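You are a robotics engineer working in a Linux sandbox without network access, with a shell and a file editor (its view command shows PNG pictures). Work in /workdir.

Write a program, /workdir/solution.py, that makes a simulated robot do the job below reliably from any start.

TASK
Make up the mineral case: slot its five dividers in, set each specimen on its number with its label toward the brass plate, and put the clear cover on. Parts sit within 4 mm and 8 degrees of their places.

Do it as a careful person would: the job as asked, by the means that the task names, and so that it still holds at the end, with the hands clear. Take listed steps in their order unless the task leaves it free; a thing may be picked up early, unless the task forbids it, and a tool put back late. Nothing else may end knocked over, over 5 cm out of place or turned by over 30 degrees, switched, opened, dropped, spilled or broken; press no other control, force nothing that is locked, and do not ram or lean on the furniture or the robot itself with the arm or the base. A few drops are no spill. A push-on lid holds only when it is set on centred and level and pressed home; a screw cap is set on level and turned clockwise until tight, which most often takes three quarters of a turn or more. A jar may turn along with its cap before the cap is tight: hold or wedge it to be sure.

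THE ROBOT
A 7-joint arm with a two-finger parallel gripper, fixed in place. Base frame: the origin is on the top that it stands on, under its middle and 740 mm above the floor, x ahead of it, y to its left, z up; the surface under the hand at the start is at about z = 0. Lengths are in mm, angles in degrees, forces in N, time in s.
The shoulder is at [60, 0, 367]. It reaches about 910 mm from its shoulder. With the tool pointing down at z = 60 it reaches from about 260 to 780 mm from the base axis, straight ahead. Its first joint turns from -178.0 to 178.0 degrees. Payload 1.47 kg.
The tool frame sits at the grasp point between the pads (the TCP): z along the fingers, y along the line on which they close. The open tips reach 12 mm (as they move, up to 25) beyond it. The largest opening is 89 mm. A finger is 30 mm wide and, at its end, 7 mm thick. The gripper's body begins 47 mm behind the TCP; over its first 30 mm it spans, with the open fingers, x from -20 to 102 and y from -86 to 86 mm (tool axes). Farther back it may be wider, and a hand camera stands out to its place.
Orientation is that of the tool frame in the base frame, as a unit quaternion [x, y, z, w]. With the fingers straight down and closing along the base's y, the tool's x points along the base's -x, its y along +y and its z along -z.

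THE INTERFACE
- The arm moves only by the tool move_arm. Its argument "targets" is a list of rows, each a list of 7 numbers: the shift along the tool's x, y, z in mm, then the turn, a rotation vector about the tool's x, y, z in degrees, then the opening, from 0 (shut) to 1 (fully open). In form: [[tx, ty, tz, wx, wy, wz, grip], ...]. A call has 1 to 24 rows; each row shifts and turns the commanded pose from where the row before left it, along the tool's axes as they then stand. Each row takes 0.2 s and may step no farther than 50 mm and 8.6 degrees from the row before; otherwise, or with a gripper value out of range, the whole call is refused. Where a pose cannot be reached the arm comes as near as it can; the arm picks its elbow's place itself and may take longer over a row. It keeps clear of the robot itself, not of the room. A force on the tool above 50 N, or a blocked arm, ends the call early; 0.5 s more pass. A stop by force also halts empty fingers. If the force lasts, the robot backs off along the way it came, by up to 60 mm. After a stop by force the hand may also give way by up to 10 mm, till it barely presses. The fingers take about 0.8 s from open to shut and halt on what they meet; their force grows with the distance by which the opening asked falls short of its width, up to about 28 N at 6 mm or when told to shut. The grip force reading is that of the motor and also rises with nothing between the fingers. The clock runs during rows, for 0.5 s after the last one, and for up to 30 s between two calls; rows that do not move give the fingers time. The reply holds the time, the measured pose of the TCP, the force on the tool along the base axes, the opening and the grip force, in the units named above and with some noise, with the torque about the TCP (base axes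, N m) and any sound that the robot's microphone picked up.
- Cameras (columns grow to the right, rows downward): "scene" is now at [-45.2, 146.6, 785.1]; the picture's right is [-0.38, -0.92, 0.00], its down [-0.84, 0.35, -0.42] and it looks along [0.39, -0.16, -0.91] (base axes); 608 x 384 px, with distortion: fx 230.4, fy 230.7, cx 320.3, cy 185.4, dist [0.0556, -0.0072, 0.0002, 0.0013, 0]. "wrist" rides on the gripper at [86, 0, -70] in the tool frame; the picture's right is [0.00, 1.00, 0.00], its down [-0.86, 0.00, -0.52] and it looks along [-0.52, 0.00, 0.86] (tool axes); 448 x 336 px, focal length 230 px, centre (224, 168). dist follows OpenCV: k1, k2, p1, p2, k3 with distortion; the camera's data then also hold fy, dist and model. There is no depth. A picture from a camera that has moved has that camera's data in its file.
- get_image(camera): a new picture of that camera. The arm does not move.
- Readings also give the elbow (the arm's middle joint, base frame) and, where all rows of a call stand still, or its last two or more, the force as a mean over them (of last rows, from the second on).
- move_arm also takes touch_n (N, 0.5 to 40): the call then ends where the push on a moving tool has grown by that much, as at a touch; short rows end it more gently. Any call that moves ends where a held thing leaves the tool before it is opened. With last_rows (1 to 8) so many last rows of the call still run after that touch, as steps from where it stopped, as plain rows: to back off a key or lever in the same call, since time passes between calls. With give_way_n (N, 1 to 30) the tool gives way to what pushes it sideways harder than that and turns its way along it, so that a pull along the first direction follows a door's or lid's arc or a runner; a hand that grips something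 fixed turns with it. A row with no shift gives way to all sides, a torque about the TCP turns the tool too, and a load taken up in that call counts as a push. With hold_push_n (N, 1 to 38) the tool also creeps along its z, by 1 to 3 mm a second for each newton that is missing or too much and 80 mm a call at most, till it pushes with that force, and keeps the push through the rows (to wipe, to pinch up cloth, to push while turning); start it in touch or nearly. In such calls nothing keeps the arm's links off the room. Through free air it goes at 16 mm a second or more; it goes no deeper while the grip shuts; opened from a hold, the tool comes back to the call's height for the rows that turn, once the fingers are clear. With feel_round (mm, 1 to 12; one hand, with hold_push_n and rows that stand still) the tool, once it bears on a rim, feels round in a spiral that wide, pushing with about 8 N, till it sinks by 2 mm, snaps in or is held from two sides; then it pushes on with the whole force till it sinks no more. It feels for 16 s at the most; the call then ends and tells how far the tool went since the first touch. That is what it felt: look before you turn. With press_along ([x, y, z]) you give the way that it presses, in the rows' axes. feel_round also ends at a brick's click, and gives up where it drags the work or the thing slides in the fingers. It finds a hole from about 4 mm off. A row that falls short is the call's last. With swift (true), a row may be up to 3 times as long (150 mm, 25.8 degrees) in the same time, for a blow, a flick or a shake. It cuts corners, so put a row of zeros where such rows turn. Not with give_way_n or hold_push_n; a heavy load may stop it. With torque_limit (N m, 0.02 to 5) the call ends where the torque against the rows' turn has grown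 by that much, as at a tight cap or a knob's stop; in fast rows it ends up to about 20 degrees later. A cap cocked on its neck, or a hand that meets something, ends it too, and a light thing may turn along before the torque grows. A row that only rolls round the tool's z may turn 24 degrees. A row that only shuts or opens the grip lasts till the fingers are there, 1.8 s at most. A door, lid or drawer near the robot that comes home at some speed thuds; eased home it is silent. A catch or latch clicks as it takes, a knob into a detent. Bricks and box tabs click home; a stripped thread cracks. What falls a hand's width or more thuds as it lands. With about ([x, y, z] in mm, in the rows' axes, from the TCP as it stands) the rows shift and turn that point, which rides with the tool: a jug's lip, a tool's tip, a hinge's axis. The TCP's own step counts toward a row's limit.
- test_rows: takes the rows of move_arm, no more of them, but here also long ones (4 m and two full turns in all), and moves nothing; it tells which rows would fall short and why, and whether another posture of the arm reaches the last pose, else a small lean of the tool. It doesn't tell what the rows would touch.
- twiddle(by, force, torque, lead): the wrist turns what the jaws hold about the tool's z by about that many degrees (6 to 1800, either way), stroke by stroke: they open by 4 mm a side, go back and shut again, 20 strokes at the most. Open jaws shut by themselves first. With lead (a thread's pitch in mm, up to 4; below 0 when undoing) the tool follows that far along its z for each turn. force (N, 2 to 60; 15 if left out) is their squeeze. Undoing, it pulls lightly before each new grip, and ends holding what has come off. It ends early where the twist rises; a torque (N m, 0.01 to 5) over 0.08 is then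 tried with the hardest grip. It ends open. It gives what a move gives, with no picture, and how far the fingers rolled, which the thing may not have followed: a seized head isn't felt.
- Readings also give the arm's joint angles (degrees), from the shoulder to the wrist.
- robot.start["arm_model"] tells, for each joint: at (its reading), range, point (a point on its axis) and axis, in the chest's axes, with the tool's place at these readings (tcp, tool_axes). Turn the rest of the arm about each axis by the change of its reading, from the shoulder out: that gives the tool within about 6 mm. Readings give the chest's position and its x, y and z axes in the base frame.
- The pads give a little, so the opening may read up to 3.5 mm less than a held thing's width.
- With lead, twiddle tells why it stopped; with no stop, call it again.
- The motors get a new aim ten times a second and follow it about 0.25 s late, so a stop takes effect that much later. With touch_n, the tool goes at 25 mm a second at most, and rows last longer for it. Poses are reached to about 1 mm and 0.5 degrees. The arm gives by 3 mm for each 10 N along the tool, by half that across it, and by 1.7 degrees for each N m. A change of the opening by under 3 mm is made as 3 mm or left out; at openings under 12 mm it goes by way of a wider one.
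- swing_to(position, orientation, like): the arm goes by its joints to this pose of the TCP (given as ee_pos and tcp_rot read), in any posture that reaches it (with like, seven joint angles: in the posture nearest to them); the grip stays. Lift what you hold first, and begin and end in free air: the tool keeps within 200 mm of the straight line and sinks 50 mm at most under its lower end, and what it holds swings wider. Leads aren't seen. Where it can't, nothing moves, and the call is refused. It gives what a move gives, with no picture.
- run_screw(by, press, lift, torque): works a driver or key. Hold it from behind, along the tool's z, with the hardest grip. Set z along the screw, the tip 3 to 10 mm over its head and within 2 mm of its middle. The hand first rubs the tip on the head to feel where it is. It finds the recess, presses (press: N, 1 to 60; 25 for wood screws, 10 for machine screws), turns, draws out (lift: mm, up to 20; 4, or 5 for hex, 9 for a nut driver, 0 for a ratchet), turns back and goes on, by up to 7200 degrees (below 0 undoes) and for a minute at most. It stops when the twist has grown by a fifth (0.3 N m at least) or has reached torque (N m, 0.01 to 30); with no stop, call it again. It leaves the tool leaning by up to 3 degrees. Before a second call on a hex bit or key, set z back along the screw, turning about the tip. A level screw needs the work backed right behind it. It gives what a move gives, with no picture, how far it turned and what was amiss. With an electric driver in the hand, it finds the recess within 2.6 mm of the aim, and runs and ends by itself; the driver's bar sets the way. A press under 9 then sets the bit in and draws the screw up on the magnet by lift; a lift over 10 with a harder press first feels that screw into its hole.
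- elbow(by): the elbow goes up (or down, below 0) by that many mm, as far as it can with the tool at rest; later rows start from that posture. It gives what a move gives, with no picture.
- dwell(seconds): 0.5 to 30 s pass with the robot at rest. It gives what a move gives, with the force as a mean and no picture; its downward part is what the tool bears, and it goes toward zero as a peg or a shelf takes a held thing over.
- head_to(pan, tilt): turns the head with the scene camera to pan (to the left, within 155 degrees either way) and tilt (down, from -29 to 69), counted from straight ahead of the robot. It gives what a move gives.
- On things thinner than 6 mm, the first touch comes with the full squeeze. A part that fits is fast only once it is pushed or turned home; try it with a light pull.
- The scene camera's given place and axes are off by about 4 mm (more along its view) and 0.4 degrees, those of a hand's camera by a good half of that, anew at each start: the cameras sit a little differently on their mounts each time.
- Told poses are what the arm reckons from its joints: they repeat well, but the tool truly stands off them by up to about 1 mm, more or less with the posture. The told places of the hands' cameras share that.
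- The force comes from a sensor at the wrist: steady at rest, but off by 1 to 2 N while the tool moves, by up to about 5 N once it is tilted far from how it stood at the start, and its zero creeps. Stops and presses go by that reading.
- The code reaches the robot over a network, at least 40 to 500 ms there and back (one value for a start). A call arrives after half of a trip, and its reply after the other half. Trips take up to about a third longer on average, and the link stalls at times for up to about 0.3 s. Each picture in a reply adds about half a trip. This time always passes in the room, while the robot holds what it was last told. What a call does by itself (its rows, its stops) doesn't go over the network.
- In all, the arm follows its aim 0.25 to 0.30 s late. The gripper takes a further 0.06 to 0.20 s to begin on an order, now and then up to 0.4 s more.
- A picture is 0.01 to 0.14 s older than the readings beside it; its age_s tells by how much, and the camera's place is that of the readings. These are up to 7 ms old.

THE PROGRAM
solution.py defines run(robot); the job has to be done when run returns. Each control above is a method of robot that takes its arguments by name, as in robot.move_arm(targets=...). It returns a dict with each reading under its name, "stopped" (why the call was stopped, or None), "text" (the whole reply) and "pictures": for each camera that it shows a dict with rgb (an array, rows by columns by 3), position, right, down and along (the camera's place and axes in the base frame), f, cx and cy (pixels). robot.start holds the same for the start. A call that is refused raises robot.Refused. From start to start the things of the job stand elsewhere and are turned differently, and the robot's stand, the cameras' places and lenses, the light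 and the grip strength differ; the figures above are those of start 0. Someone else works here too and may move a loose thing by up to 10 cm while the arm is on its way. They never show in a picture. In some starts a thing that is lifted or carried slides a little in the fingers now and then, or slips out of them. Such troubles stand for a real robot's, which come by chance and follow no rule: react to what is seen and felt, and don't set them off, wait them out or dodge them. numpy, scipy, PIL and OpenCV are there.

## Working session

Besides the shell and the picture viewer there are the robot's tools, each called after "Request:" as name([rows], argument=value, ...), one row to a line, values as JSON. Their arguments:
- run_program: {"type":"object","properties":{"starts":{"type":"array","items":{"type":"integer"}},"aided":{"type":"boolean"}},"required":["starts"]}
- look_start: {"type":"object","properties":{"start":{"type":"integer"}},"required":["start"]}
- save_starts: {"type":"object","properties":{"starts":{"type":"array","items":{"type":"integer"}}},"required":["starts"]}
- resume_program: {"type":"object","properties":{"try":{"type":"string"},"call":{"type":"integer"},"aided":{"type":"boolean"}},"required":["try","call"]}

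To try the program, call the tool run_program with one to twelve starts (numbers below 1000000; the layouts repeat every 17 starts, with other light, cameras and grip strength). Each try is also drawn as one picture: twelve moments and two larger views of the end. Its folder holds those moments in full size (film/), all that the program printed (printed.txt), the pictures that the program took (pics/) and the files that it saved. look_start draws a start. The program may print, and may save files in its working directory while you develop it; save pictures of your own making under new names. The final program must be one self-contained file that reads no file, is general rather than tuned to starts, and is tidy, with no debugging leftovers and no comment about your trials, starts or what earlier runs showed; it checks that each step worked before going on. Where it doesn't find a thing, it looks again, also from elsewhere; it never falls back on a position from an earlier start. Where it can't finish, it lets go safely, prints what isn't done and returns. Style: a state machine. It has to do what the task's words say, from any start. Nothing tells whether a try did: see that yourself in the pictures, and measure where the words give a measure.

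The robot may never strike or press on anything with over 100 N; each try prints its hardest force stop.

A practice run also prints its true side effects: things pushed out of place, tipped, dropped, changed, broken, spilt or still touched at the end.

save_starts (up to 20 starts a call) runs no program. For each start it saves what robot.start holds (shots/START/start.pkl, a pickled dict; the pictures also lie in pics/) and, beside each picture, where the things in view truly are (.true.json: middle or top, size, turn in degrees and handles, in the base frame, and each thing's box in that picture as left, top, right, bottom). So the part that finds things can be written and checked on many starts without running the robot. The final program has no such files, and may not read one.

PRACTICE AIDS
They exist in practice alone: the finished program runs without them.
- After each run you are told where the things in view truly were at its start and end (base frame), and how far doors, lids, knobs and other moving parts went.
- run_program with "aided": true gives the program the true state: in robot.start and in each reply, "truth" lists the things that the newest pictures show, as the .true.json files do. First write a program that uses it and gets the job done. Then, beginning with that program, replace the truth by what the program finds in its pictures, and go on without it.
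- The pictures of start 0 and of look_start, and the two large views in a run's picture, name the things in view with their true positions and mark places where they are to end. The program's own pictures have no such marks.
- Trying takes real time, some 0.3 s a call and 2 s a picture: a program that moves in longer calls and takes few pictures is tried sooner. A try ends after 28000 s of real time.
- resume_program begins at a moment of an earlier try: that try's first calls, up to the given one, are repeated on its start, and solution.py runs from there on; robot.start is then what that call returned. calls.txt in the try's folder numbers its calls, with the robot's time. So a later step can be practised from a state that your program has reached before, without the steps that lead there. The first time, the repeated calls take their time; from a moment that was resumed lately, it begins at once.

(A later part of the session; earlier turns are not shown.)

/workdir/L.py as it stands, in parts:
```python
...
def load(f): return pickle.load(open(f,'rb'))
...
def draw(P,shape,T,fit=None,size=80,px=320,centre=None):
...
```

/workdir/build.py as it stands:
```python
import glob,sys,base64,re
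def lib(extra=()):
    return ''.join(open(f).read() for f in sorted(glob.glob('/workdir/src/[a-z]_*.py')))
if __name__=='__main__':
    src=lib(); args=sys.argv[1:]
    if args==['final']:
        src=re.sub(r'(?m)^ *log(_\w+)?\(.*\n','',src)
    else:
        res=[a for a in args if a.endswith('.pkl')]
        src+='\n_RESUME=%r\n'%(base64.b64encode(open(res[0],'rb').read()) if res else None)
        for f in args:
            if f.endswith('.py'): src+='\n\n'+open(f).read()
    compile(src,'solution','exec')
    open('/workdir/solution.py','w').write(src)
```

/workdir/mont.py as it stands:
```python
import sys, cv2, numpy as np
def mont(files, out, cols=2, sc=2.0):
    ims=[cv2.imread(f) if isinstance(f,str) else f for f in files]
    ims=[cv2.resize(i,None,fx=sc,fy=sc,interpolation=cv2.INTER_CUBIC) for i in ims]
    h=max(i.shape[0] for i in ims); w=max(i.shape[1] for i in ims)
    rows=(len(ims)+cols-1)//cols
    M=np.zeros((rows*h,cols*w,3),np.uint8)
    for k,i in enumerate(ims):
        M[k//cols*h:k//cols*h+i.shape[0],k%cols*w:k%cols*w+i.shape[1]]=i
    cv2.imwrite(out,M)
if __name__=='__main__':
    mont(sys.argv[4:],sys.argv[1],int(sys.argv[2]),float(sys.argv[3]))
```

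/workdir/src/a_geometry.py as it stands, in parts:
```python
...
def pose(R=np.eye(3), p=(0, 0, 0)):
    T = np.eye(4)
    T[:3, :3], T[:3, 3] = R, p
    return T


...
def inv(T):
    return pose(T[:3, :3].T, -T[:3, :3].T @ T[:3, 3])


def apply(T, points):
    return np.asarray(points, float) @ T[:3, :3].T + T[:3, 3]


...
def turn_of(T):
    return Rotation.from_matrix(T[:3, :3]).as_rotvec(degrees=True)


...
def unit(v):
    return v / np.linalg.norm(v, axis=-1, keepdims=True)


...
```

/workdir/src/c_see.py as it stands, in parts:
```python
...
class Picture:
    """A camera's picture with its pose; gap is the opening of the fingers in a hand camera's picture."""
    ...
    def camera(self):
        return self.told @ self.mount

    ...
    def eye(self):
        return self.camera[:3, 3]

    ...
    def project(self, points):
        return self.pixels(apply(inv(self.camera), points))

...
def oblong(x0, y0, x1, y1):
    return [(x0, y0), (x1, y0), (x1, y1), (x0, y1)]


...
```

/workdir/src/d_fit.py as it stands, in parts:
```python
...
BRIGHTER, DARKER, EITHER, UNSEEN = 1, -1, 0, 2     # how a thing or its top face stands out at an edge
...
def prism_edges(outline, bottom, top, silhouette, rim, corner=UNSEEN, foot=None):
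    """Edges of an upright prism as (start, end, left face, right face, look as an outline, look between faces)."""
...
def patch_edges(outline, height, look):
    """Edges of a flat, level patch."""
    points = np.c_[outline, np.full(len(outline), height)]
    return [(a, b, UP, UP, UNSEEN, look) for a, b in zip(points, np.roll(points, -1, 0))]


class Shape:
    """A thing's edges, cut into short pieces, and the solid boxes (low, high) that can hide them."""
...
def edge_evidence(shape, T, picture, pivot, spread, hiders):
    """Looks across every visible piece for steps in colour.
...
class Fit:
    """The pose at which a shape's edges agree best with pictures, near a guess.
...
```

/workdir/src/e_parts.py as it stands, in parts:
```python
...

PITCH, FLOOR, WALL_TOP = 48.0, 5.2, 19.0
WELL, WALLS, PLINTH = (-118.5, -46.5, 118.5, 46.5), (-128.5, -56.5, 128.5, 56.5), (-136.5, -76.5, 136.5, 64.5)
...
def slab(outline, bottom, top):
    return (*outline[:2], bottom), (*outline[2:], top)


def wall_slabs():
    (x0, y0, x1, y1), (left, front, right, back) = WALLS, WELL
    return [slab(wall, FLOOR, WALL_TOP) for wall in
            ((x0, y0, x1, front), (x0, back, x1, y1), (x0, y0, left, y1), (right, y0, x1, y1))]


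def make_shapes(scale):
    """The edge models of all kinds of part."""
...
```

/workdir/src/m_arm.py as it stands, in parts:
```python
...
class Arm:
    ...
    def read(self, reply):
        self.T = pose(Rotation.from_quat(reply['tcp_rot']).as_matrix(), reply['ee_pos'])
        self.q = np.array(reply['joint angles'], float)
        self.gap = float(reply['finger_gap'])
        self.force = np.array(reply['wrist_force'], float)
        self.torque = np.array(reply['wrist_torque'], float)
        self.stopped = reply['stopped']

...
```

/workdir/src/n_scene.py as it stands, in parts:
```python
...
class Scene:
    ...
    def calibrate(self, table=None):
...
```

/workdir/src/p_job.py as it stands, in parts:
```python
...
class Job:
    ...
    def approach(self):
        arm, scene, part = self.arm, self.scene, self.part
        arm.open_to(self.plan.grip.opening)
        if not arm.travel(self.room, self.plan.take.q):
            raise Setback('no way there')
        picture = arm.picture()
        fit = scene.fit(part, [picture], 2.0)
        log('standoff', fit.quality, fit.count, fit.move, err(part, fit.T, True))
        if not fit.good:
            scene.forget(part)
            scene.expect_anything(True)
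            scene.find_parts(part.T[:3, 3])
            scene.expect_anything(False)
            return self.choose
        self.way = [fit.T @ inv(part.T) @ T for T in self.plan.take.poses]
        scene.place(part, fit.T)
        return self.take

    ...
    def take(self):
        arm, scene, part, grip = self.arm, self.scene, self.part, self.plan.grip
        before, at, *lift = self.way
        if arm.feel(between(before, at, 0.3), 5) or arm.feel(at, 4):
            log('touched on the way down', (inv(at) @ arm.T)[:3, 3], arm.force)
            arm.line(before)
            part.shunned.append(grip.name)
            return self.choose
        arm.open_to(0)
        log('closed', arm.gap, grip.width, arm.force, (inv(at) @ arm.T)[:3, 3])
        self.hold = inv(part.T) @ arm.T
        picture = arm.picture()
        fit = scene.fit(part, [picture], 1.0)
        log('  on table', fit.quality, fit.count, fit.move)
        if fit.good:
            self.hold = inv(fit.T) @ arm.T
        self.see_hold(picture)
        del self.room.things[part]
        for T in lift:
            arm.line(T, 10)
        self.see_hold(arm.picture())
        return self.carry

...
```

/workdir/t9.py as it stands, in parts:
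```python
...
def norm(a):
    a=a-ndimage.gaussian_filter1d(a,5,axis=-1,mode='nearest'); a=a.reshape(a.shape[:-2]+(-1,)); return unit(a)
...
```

View /workdir/runs/015_start35/film.png

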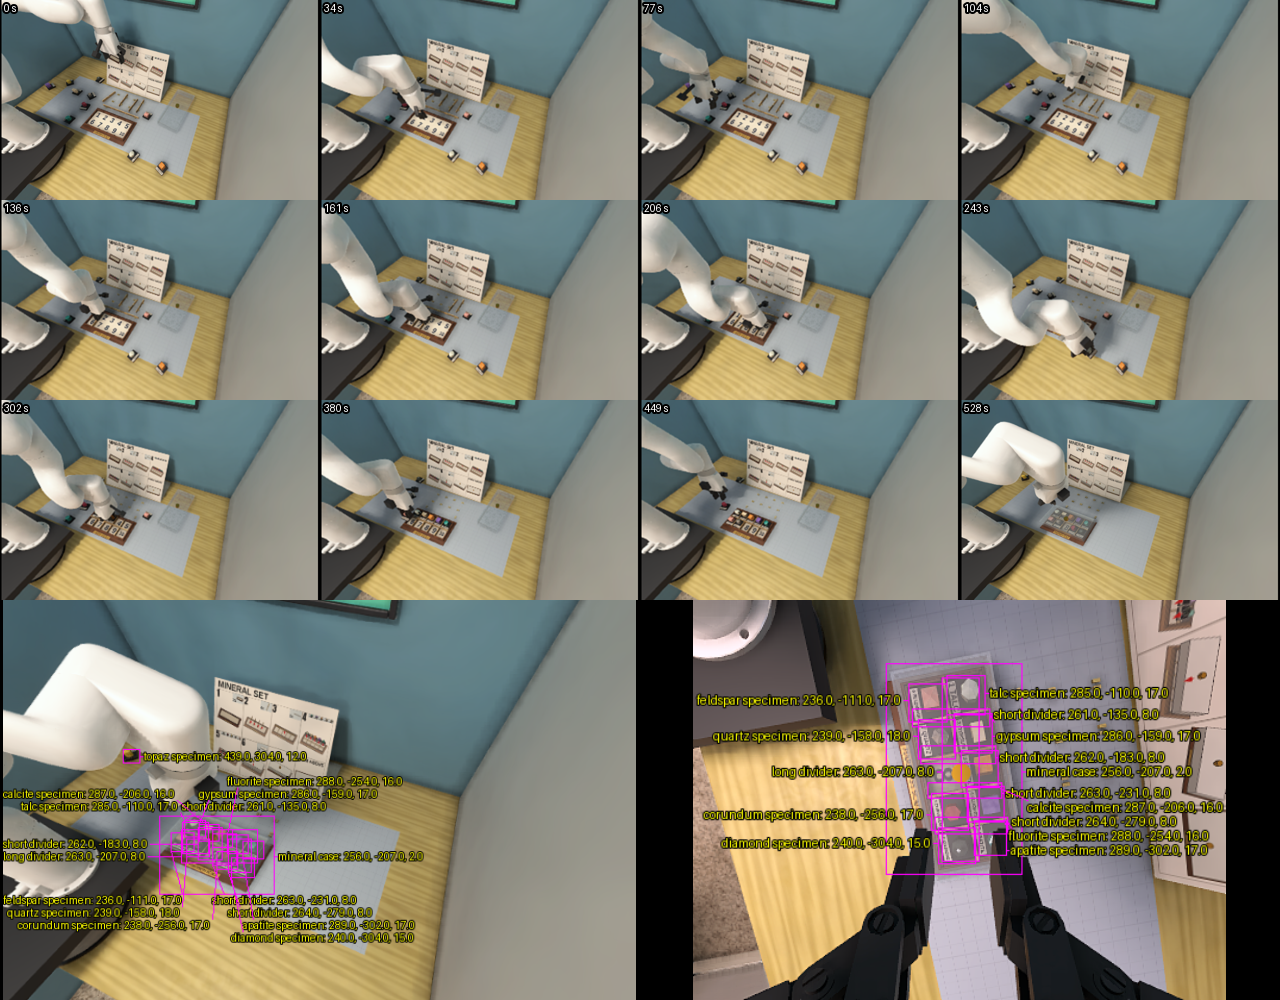

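```bash
cd /workdir && grep -E "plan|closed|down|touched|felt|cal |Error|File|Setback" runs/015_start37/log.txt | cut -c1-135; grep -n "REFUSED" runs/015_start3*/trace.txt | head; python3 - <<'E'
import pickle,cv2,numpy as np
rec=pickle.load(open('runs/015_start35/rec.pkl','rb'))
ims=[]
for n in (158,177,215,236,275,334):
    im=rec[n][2]['pictures']['wrist']['rgb'][40:230,124:324,::-1]
    im=np.uint8(255*(im/255.)**0.6)
    ims.append(cv2.resize(im,None,fx=2.6,fy=2.6,interpolation=cv2.INTER_CUBIC))
cv2.imwrite('view/a.png',np.vstack([np.hstack(ims[:3]),np.hstack(ims[3:])]))
E
```

```text
[15] cal [-0.5  1.4 -6.1] [272.5 137.3  -5.4] -101.24 0.9970
[92] felt -6.08 seen -5.41 [0.3 0.2 0.2] 17.60
[93] cal [-0.5  1.3 -5.4] [272.5 137.3  -6.1] -101.23 0.9969
[93] plan a short divider ((0, 0), 180, 0, 8) 0.96 True
[99] closed 2.80 3.00 [ 0.1 -0.1 -0.2] [-0.1 -0.  -0.2]
[104] STATE set_down a short divider
[108]   down True [ 0.1 -0.9  1. ] [-0.1  0.3  0.1] [ 0.  0. -2.]
[112] plan a short divider ((0, 0), 180, 0, 8) 1.71 True
[118] closed 2.80 3.00 [ 0.3  0.  -0.1] [-0.  -0.2 -0.4]
[123] STATE set_down a short divider
[127]   down True [ 1.7  0.7 12.2] [ 0.  -0.3  0.4] [-1.  1.  2.]
[131] plan a short divider ((0, 0), 0, 10, 3.5) 3.91 True
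[137] closed 2.80 3.00 [0.1 0.  0.1] [-0.1  0.3 -0.7]
[142] STATE set_down a short divider
[146]   down True [0.8 0.1 0.6] [-0.2 -0.2  0.1] [-3. -1. -1.]
[150] plan a short divider ((0, 0), 0, -10, 8) 4.90 True
[156] closed 3.20 3.00 [ 0.2  0.  -0.3] [-0.7  0.4 -1.2]
[161] STATE set_down a short divider
[165]   down True [ 0.6 -0.2  0.5] [-0.1  0.2  0.7] [ 6.  2. -3.]
[169] plan a long divider ((-48.0, 0), 0, 0, 8) 1.92 True
[175] closed 2.80 3.00 [-0.1  0.2 -0.3] [ 0.3 -0.4  0.2]
[180] STATE set_down a long divider
[184]   down True [-0.5 -0.2 15.4] [0.  0.3 2. ] [-7.  0.  0.]
[188] plan specimen 1 (talc) ((0, 5.0), 90, -10, 15.0) 2.24 True
[194] closed 26.00 24 [0.  0.3 0.5] [ 0.3 -0.1 -0.7]
[199] STATE set_down specimen 1 (talc)
[203]   down True [-0.3  0.2  1.5] [ 0.  -0.2  0.7] [-1. -3.  0.]
[207] plan specimen 2 (gypsum) ((0, 5.0), 90, 10, 19.7) 7.44 True
[213] closed 23.60 27 [ 0.2 -1.   2.9] [ 1.1  0.6 -1.5]
[218] STATE set_down specimen 2 (gypsum)
[222]   down True [ 1.1 -0.2  1.5] [ 0.2 -0.1  0.9] [0. 4. 1.]
[226] plan specimen 3 (calcite) ((0, 5.0), 0, -40, 15.0) 10.92 True
[232] closed 20.40 21 [-0.3  0.3 -1.1] [ 0.7  0.8 -0.7]
[239] STATE set_down specimen 3 (calcite)
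[243]   down True [-1.1  0.5 30. ] [0.1 0.1 0.4] [ 2.  1. -1.]
[247] plan specimen 4 (fluorite) ((0, 5.0), 90, 10, 15.0) 2.61 True
[254] closed 21.60 21 [ 0.1  0.2 -0.4] [ 0.3  0.2 -0.5]
[259] STATE set_down specimen 4 (fluorite)
[263]   down True [-0.2  0.5  1.6] [-0.1  0.2  1.2] [-6. -2.  0.]
[267] plan specimen 5 (apatite) ((0, 5.0), 270, -10, 15.0) 3.46 True
[273] closed 20.80 19.50 [0.  0.2 0.2] [ 0.2  0.5 -0.4]
[278] STATE set_down specimen 5 (apatite)
[282]   down True [ 0.5 -0.3  0.8] [-0.3 -0.2  1.3] [-3.  0.  1.]
[286] plan specimen 6 (feldspar) ((0, 5.0), 270, -20, 15.0) 2.44 True
[292] closed 24.00 24 [-0.2  0.2  0.3] [ 0.7 -0.2 -0.1]
[297] STATE set_down specimen 6 (feldspar)
[301]   down True [ 0.4 -0.  26.1] [-0.1 -0.3  0.1] [ 3. -1. -1.]
[305] plan specimen 7 (quartz) ((0, 5.0), 270, -10, 15.0) 1.49 True
[311] closed 18.00 17.50 [0.1 0.1 0.2] [-0.2 -0.2  0.4]
[316] STATE set_down specimen 7 (quartz)
[320]   down True [-0.2  0.6  8.5] [ 0.   0.2 -0.1] [-4.  1.  0.]
[324] plan specimen 8 (topaz) ((0, 5.0), 0, -10, 19.7) 4.10 True
[330] closed 17.60 19 [0.1 0.1 0. ] [-0.2 -0.1 -0. ]
  File "solution.py", line 1731, in run
  File "solution.py", line 1706, in run
  File "solution.py", line 1548, in run
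  File "solution.py", line 1652, in take
  File "solution.py", line 1257, in line
    raise Setback(self.stopped)
<run_path>.Setback: stopped in row 6: the held thing left the tool; the commanded pose is now the measured one
```

View /workdir/view/a.png

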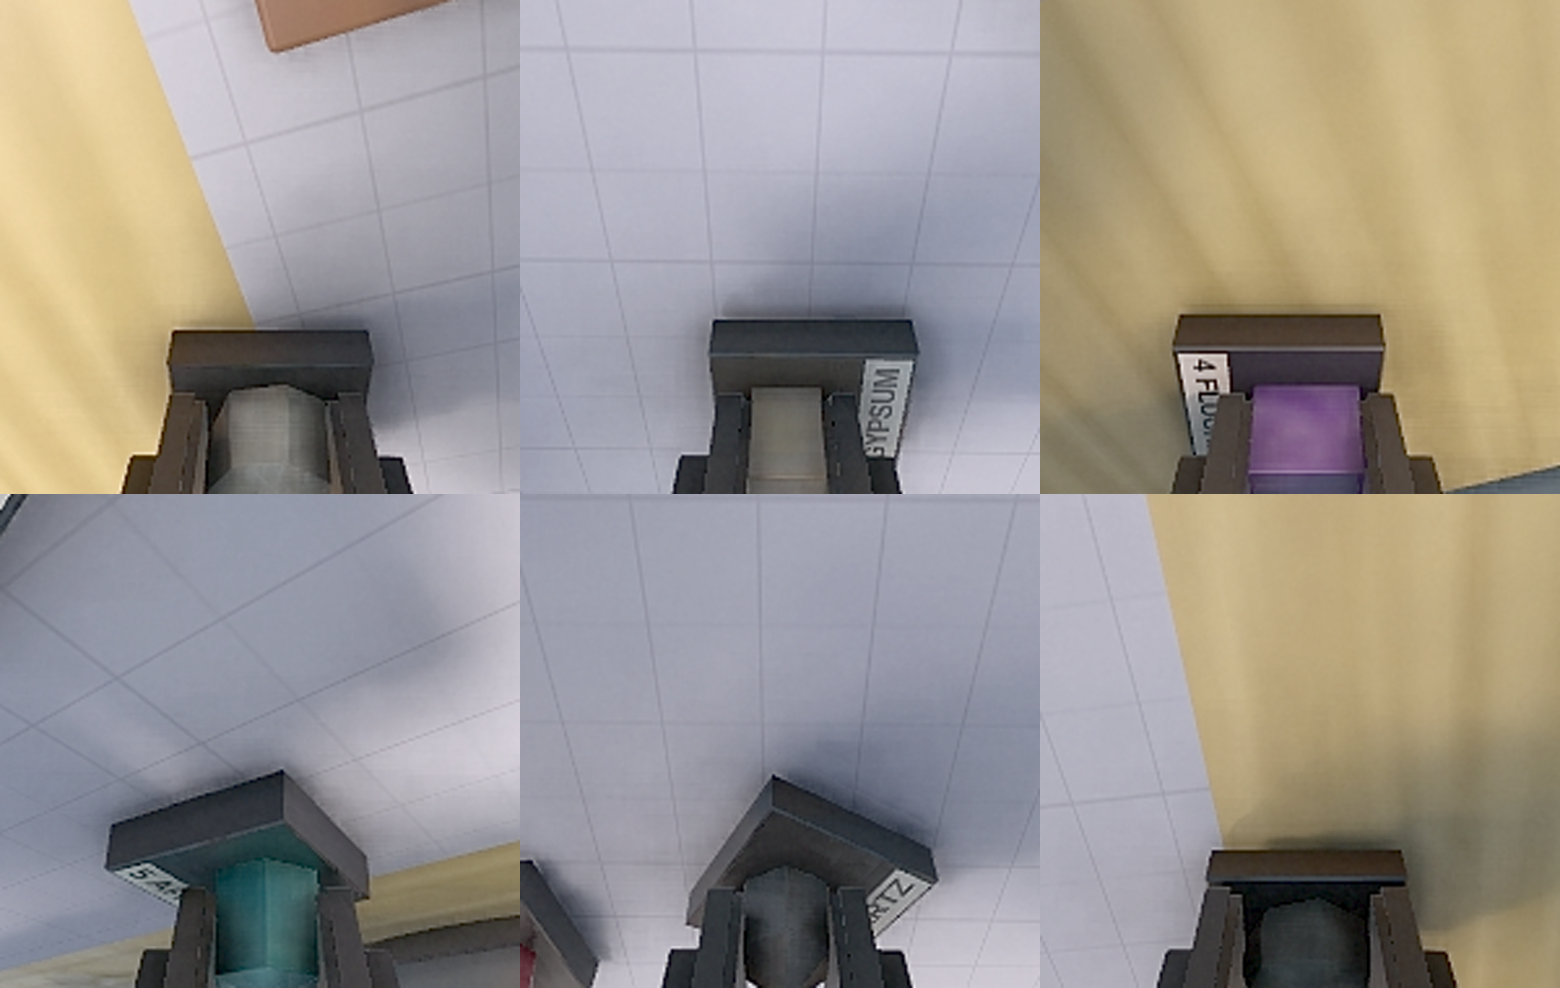

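```bash
cd /workdir && sed -i 's/PITCH, FLOOR, WALL_TOP = 48.0, 5.2, 19.0/PITCH, FLOOR, WALL_TOP = 48.0, 6.0, 19.0/' src/e_parts.py && cat >> L.py <<'E'
import re
class Run:
    def __init__(s,d):
        s.d=d=glob.glob('/workdir/runs/'+d+'*')[0]; s.rec=load(d+'/rec.pkl'); s.log=open(d+'/log.txt').read()
        s.states={int(f[-8:-4]):load(f) for f in sorted(glob.glob(d+'/state*.pkl'))}
        s.st=s.states[min(s.states)] if s.states else None
        s.mount=s.st['mount'] if s.st else np.eye(4)
    def state(s,n): return s.states[max([k for k in s.states if k<=n] or [min(s.states)])]
    def reading(s,n):
        while 'ee_pos' not in s.rec[n][2]: n-=1
        return s.rec[n][2]
    def tool(s,n): r=s.reading(n); return pose(Rotation.from_quat(r['tcp_rot']).as_matrix(),r['ee_pos'])
    def pic(s,n): return Picture(s.rec[n][2]['pictures']['wrist'],s.mount,s.reading(n)['finger_gap'])
    def pics(s): return [n for n,r in enumerate(s.rec) if r[0]=='get_image']
    def calls(s,word): return [int(m) for m in re.findall(r'(?m)^\[(\d+)\] +'+word,s.log)]
    def truth(s,n): return s.rec[n][2].get('truth',[])
def log(*a): pass
E
cat > t11.py <<'E'
from L import *
data=[];casedata=[]
for d in ('015_start35','015_start37'):
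    R=Run(d); felt=float(re.search(r'felt (\S+)',R.log).group(1))
    ns=[n for n in R.pics() if n<=15]
    R.mount=np.eye(4)
    m,case,sc,miss=calibrate([R.pic(n) for n in ns],R.st['case'],felt)
    m0,case0,sc0,_=calibrate([R.pic(n) for n in ns],R.st['case'])
    print(d,m[:3,3],turn_of(m),case[:3,3],sc,miss,'| free',m0[:3,3],case0[:3,3])
    R.mount=m
    casedata+=[(R.pic(n),case,sc) for n in ns[3:]]
    for n in R.calls('standoff')+R.calls('on table'):
        P=R.pic(n); T=R.tool(n)
        k,num,G,seated=min(R.state(n)['parts'],key=lambda p:np.linalg.norm(p[2][:3,3]-apply(T,(0,0,60 if n in R.calls('standoff') else 30))))
        G=G.copy(); G[2,3]=case[2,3]
        f=Fit(make_shapes(sc)[k],G,[P],(2,2,.1,0,0,2))
        if f.quality>.45: data.append((k,P,f.T,sc,n in R.calls('on table')))
pickle.dump((data,casedata),open('t11.pkl','wb'))
def spec(p,sc):
    sq=oblong(-p['h'],-p['h'],p['h'],p['h'])
    e=prism_edges(sq,p['z0'],p['H'],DARKER,BRIGHTER)+patch_edges(oblong(-p['lx'],p['l0'],p['lx'],p['l1']),p['H']+p['lz'],BRIGHTER)
    return Shape(e,[slab((-10,-4,10,14),12,34)],6,sc)
def solve(make,p,items,spread,free):
    for it in range(3):
        A=[];b=[];qs=[]
        for P,T,sc in items:
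            S=make(p,sc); f=Fit(S,T,[P],spread); qs.append(f.quality)
            idx,J,place,strength=edge_evidence(S,f.T,P,f.T,np.full(6,.2),())
            a=strength*np.exp(-.5*(place/1.2)**2); k=a.argmax(1); w=a.max(1); r=place[np.arange(len(k)),k]
            mid=apply(f.T,S.middle[idx]); half=S.half[idx]@f.T[:3,:3].T
            across=unit((P.project(mid+half)-P.project(mid-half))[:,::-1]*(1,-1))
            Jp=np.stack([((P.project(apply(f.T,make({**p,q:p[q]+.01},sc).middle[idx]))-P.project(mid))*across).sum(1)/.01 for q in free],1)
            W=np.sqrt(w)[:,None]/.3; Jw=np.vstack([J*W,np.diag(1/np.maximum(spread,1e-3))]); Pw=np.vstack([Jp*W,np.zeros((6,len(free)))]); rw=np.r_[r*W[:,0],np.zeros(6)]
            N=np.eye(len(Jw))-Jw@np.linalg.pinv(Jw); A.append(N@Pw); b.append(N@rw)
        A=np.vstack(A);b=np.concatenate(b); C=np.linalg.inv(A.T@A+np.eye(len(free))*.5); x=C@A.T@b
        for q,v in zip(free,x): p[q]+=v
        print('q %.3f'%np.mean(qs),{k:round(float(v),2) for k,v in p.items()},'sd',np.sqrt(np.diag(C)))
    return p
if __name__=='__main__':
  items=[(P,T,sc) for k,P,T,sc,on in data if k=='specimen']; print(len(items))
  solve(spec,dict(h=21.,H=12.,z0=0.,lx=19.9,l0=-19.8,l1=-10.,lz=0.),items,(1,1,.3,0,0,1),['h','H','lx','l0','l1','lz'])
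  def div(p,sc):
    t=p['t'];e=prism_edges(oblong(-p['L'],-t,p['L'],t),0,p['H'],EITHER,BRIGHTER)+patch_edges(oblong(-p['n'],-t,p['n'],t),p['H'],DARKER)[1::2]
    return Shape(e,(),9,sc)
  solve(div,dict(L=49.5,t=1.5,H=18.,n=2.2),[(P,T,sc) for k,P,T,sc,on in data if k=='short'],(1,1,.3,0,0,1),['L','t','H','n'])
  def cs(p,sc):
    e=prism_edges(oblong(-p['px'],p['p0'],p['px'],p['p1']),0,p['ph'],EITHER,UNSEEN)+patch_edges(oblong(-p['bx'],p['b0'],p['bx'],p['b1']),p['bh'],EITHER)
    e+=prism_edges(oblong(-p['tx'],-p['ty'],p['tx'],p['ty'])[::-1],6,p['H'],DARKER,UNSEEN,foot=UNSEEN)
    e+=prism_edges(oblong(-p['fx'],-p['fy'],p['fx'],p['fy'])[::-1],6,p['H'],UNSEEN,UNSEEN,foot=DARKER)
    return Shape(e,[slab(w[0][:2]+w[1][:2],6,17) for w in wall_slabs()],9,sc)
  p=dict(px=136.5,p0=-76.5,p1=64.5,ph=5.2,bx=50.,b0=-75.,b1=-62.,bh=5.2,tx=118.5,ty=46.5,H=19.,fx=118.5,fy=46.5)
  solve(cs,p,casedata,(.2,.2,.2,0,0,.05),list(p))
E
python3 t11.py
```

```text
015_start35 [-0.51 -0.42 -4.93] [-0.07 -0.18  0.01] [ 262.65 -207.72   -7.31] 1.0001460973059877 0.02728386462725041 | free [-0.53 -0.71 -4.23] [ 262.67 -207.6    -8.15]
015_start37 [-0.49  1.47 -6.14] [-0.13  0.2  -0.05] [272.49 137.3   -6.09] 0.9969034393913105 0.06749914390679379 | free [-0.5   1.45 -6.04] [272.49 137.3   -6.19]
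33
q 0.642 {'h': 21.16, 'H': 11.45, 'z0': 0.0, 'lx': 20.1, 'l0': -20.26, 'l1': -10.27, 'lz': -0.36} sd [0.01 0.04 0.03 0.03 0.03 0.04]
q 0.681 {'h': 21.23, 'H': 11.03, 'z0': 0.0, 'lx': 20.11, 'l0': -20.4, 'l1': -10.36, 'lz': -0.22} sd [0.01 0.03 0.03 0.03 0.03 0.04]
q 0.702 {'h': 21.25, 'H': 10.84, 'z0': 0.0, 'lx': 20.1, 'l0': -20.44, 'l1': -10.39, 'lz': -0.1} sd [0.01 0.03 0.03 0.03 0.03 0.04]
q 0.710 {'L': 49.67, 't': 1.58, 'H': 17.73, 'n': 2.31} sd [0.09 0.01 0.14 0.08]
q 0.722 {'L': 49.78, 't': 1.58, 'H': 17.73, 'n': 2.57} sd [0.09 0.01 0.14 0.08]
q 0.725 {'L': 49.81, 't': 1.58, 'H': 17.72, 'n': 2.63} sd [0.09 0.01 0.14 0.08]
q 0.721 {'px': 136.29, 'p0': -76.36, 'p1': 64.3, 'ph': 5.15, 'bx': 50.33, 'b0': -74.4, 'b1': -61.75, 'bh': 5.54, 'tx': 118.5, 'ty': 46.76, 'H': 18.92, 'fx': 118.72, 'fy': 46.87} sd [0.11 0.07 0.06 0.17 0.09 0.07 0.06 0.2  1.41 0.16 0.91 0.05 0.03]
q 0.801 {'px': 136.25, 'p0': -76.37, 'p1': 64.26, 'ph': 5.01, 'bx': 50.3, 'b0': -74.36, 'b1': -61.75, 'bh': 5.6, 'tx': 118.5, 'ty': 46.92, 'H': 18.93, 'fx': 118.7, 'fy': 46.87} sd [0.16 0.11 0.1  0.27 0.1  0.1  0.09 0.3  1.41 0.2  1.11 0.05 1.41]
q 0.802 {'px': 136.26, 'p0': -76.33, 'p1': 64.3, 'ph': 4.89, 'bx': 50.23, 'b0': -74.11, 'b1': -61.73, 'bh': 5.82, 'tx': 118.5, 'ty': 46.98, 'H': 17.94, 'fx': 118.65, 'fy': 46.87} sd [0.15 0.1  0.1  0.26 0.1  0.1  0.09 0.28 1.41 0.2  1.09 0.05 1.41]
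```

```bash
cd /workdir && cat > t12.py <<'E'
from L import *
import t11
from t11 import solve,spec,data,casedata
for on in (0,1):
    items=[(P,T,sc) for k,P,T,sc,o in data if k=='specimen' and o==on]; print(len(items))
    solve(spec,dict(h=21.25,H=10.8,z0=0.,lx=20.1,l0=-20.44,l1=-10.4,lz=0.),items,(1,1,.3,0,0,1),['h','H','lx','l0','l1'])
def cs(p,sc):
    e=prism_edges(oblong(-p['px'],p['p0'],p['px'],p['p1']),0,p['ph'],EITHER,UNSEEN)+patch_edges(oblong(-p['bx'],p['b0'],p['bx'],p['b1']),p['bh'],EITHER)
    e+=prism_edges(oblong(-p['tx'],-p['ty'],p['tx'],p['ty'])[::-1],6,p['H'],DARKER,UNSEEN,foot=UNSEEN)
    e+=prism_edges(oblong(-p['fx'],-p['fy'],p['fx'],p['fy'])[::-1],6,p['H'],UNSEEN,UNSEEN,foot=DARKER)
    return Shape(e,[slab(w,6,16) for w in ((-127,-55,127,-48),(-127,48,127,55),(-127,-55,-120,55),(120,-55,127,55))],9,sc)
items=list(casedata)
for d,c in (('015_start35',casedata[0]),('015_start37',casedata[-1])):
    R=Run(d); R.mount=c[0].mount
    items+=[(R.pic(n),c[1],c[2]) for n in R.calls('case')[:10]]
p=dict(px=136.3,p0=-76.3,p1=64.3,ph=5.,bx=50.2,b0=-74.3,b1=-61.7,bh=5.6,tx=118.7,ty=46.9,H=18.,fx=118.7,fy=46.9)
p=solve(cs,p,items,(.3,.3,.3,0,0,.1),list(p));p=solve(cs,p,items,(.3,.3,.3,0,0,.1),list(p))
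ims=[]
for P,T,sc in items[8:28:4]+items[-2:-1]:
    f=Fit(cs(p,sc),T,[P],(1,1,.5,0,0,.3)); print(f.quality,f.count,f.move)
    ims.append(draw(P,cs(p,sc),f.T,f,size=300,px=760,centre=apply(inv(T),P.eye+P.camera[:3,2]*170)))
mont(ims[:4],'view/a.png',2,1)
E
python3 t12.py | tail -18
```

```text
q 0.707 {'h': 21.24, 'H': 10.85, 'z0': 0.0, 'lx': 20.18, 'l0': -20.37, 'l1': -10.35, 'lz': 0.0} sd [0.02 0.05 0.04 0.04 0.04]
q 0.707 {'h': 21.24, 'H': 10.85, 'z0': 0.0, 'lx': 20.18, 'l0': -20.37, 'l1': -10.35, 'lz': 0.0} sd [0.02 0.05 0.04 0.04 0.04]
15
q 0.717 {'h': 21.26, 'H': 10.71, 'z0': 0.0, 'lx': 19.87, 'l0': -20.52, 'l1': -10.48, 'lz': 0.0} sd [0.03 0.04 0.06 0.05 0.06]
q 0.727 {'h': 21.26, 'H': 10.67, 'z0': 0.0, 'lx': 19.82, 'l0': -20.55, 'l1': -10.52, 'lz': 0.0} sd [0.03 0.04 0.06 0.05 0.06]
q 0.729 {'h': 21.26, 'H': 10.66, 'z0': 0.0, 'lx': 19.8, 'l0': -20.57, 'l1': -10.54, 'lz': 0.0} sd [0.03 0.04 0.06 0.05 0.06]
q 0.692 {'px': 136.06, 'p0': -76.09, 'p1': 64.1, 'ph': 5.44, 'bx': 50.18, 'b0': -73.92, 'b1': -61.63, 'bh': 6.07, 'tx': 118.23, 'ty': 46.86, 'H': 17.45, 'fx': 118.69, 'fy': 46.91} sd [0.05 0.04 0.03 0.05 0.05 0.04 0.04 0.06 0.14 0.05 0.12 0.04 0.02]
q 0.710 {'px': 136.03, 'p0': -76.06, 'p1': 64.03, 'ph': 5.5, 'bx': 50.15, 'b0': -73.86, 'b1': -61.59, 'bh': 6.2, 'tx': 117.94, 'ty': 46.82, 'H': 17.05, 'fx': 118.69, 'fy': 46.89} sd [0.05 0.04 0.03 0.05 0.05 0.04 0.04 0.06 0.14 0.05 0.12 0.04 0.02]
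q 0.713 {'px': 136.02, 'p0': -76.07, 'p1': 64.0, 'ph': 5.47, 'bx': 50.13, 'b0': -73.85, 'b1': -61.58, 'bh': 6.27, 'tx': 118.07, 'ty': 46.81, 'H': 16.9, 'fx': 118.66, 'fy': 46.86} sd [0.05 0.04 0.03 0.05 0.05 0.04 0.04 0.06 0.08 0.05 0.12 0.04 0.02]
q 0.715 {'px': 136.02, 'p0': -76.08, 'p1': 63.98, 'ph': 5.44, 'bx': 50.11, 'b0': -73.84, 'b1': -61.58, 'bh': 6.33, 'tx': 118.06, 'ty': 46.76, 'H': 16.62, 'fx': 118.65, 'fy': 46.83} sd [0.05 0.04 0.03 0.05 0.05 0.04 0.04 0.06 0.08 0.05 0.12 0.04 0.02]
q 0.715 {'px': 136.02, 'p0': -76.09, 'p1': 63.97, 'ph': 5.43, 'bx': 50.09, 'b0': -73.82, 'b1': -61.57, 'bh': 6.38, 'tx': 118.0, 'ty': 46.68, 'H': 16.37, 'fx': 118.64, 'fy': 46.81} sd [0.05 0.04 0.03 0.05 0.05 0.04 0.04 0.06 0.08 0.04 0.12 0.04 0.02]
q 0.716 {'px': 136.01, 'p0': -76.09, 'p1': 63.96, 'ph': 5.42, 'bx': 50.08, 'b0': -73.82, 'b1': -61.57, 'bh': 6.41, 'tx': 117.95, 'ty': 46.64, 'H': 16.23, 'fx': 118.63, 'fy': 46.8} sd [0.05 0.04 0.03 0.05 0.05 0.04 0.04 0.06 0.08 0.04 0.12 0.04 0.02]
0.7878253490551563 121 [-0.12 -0.54 -0.8   0.    0.    0.01]
0.8126690747893384 137 [-0.41 -0.34  0.08  0.    0.    0.13]
0.6722969953656452 117 [-0.8  -0.45 -0.22  0.    0.    0.1 ]
0.6221024232501116 138 [ 0.2  -0.1   0.04  0.   -0.   -0.06]
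0.5782596664982171 124 [ 0.13 -0.2  -0.28  0.    0.   -0.13]
0.6210687905654653 133 [-0.28 -0.1  -0.35 -0.    0.   -0.11]
```

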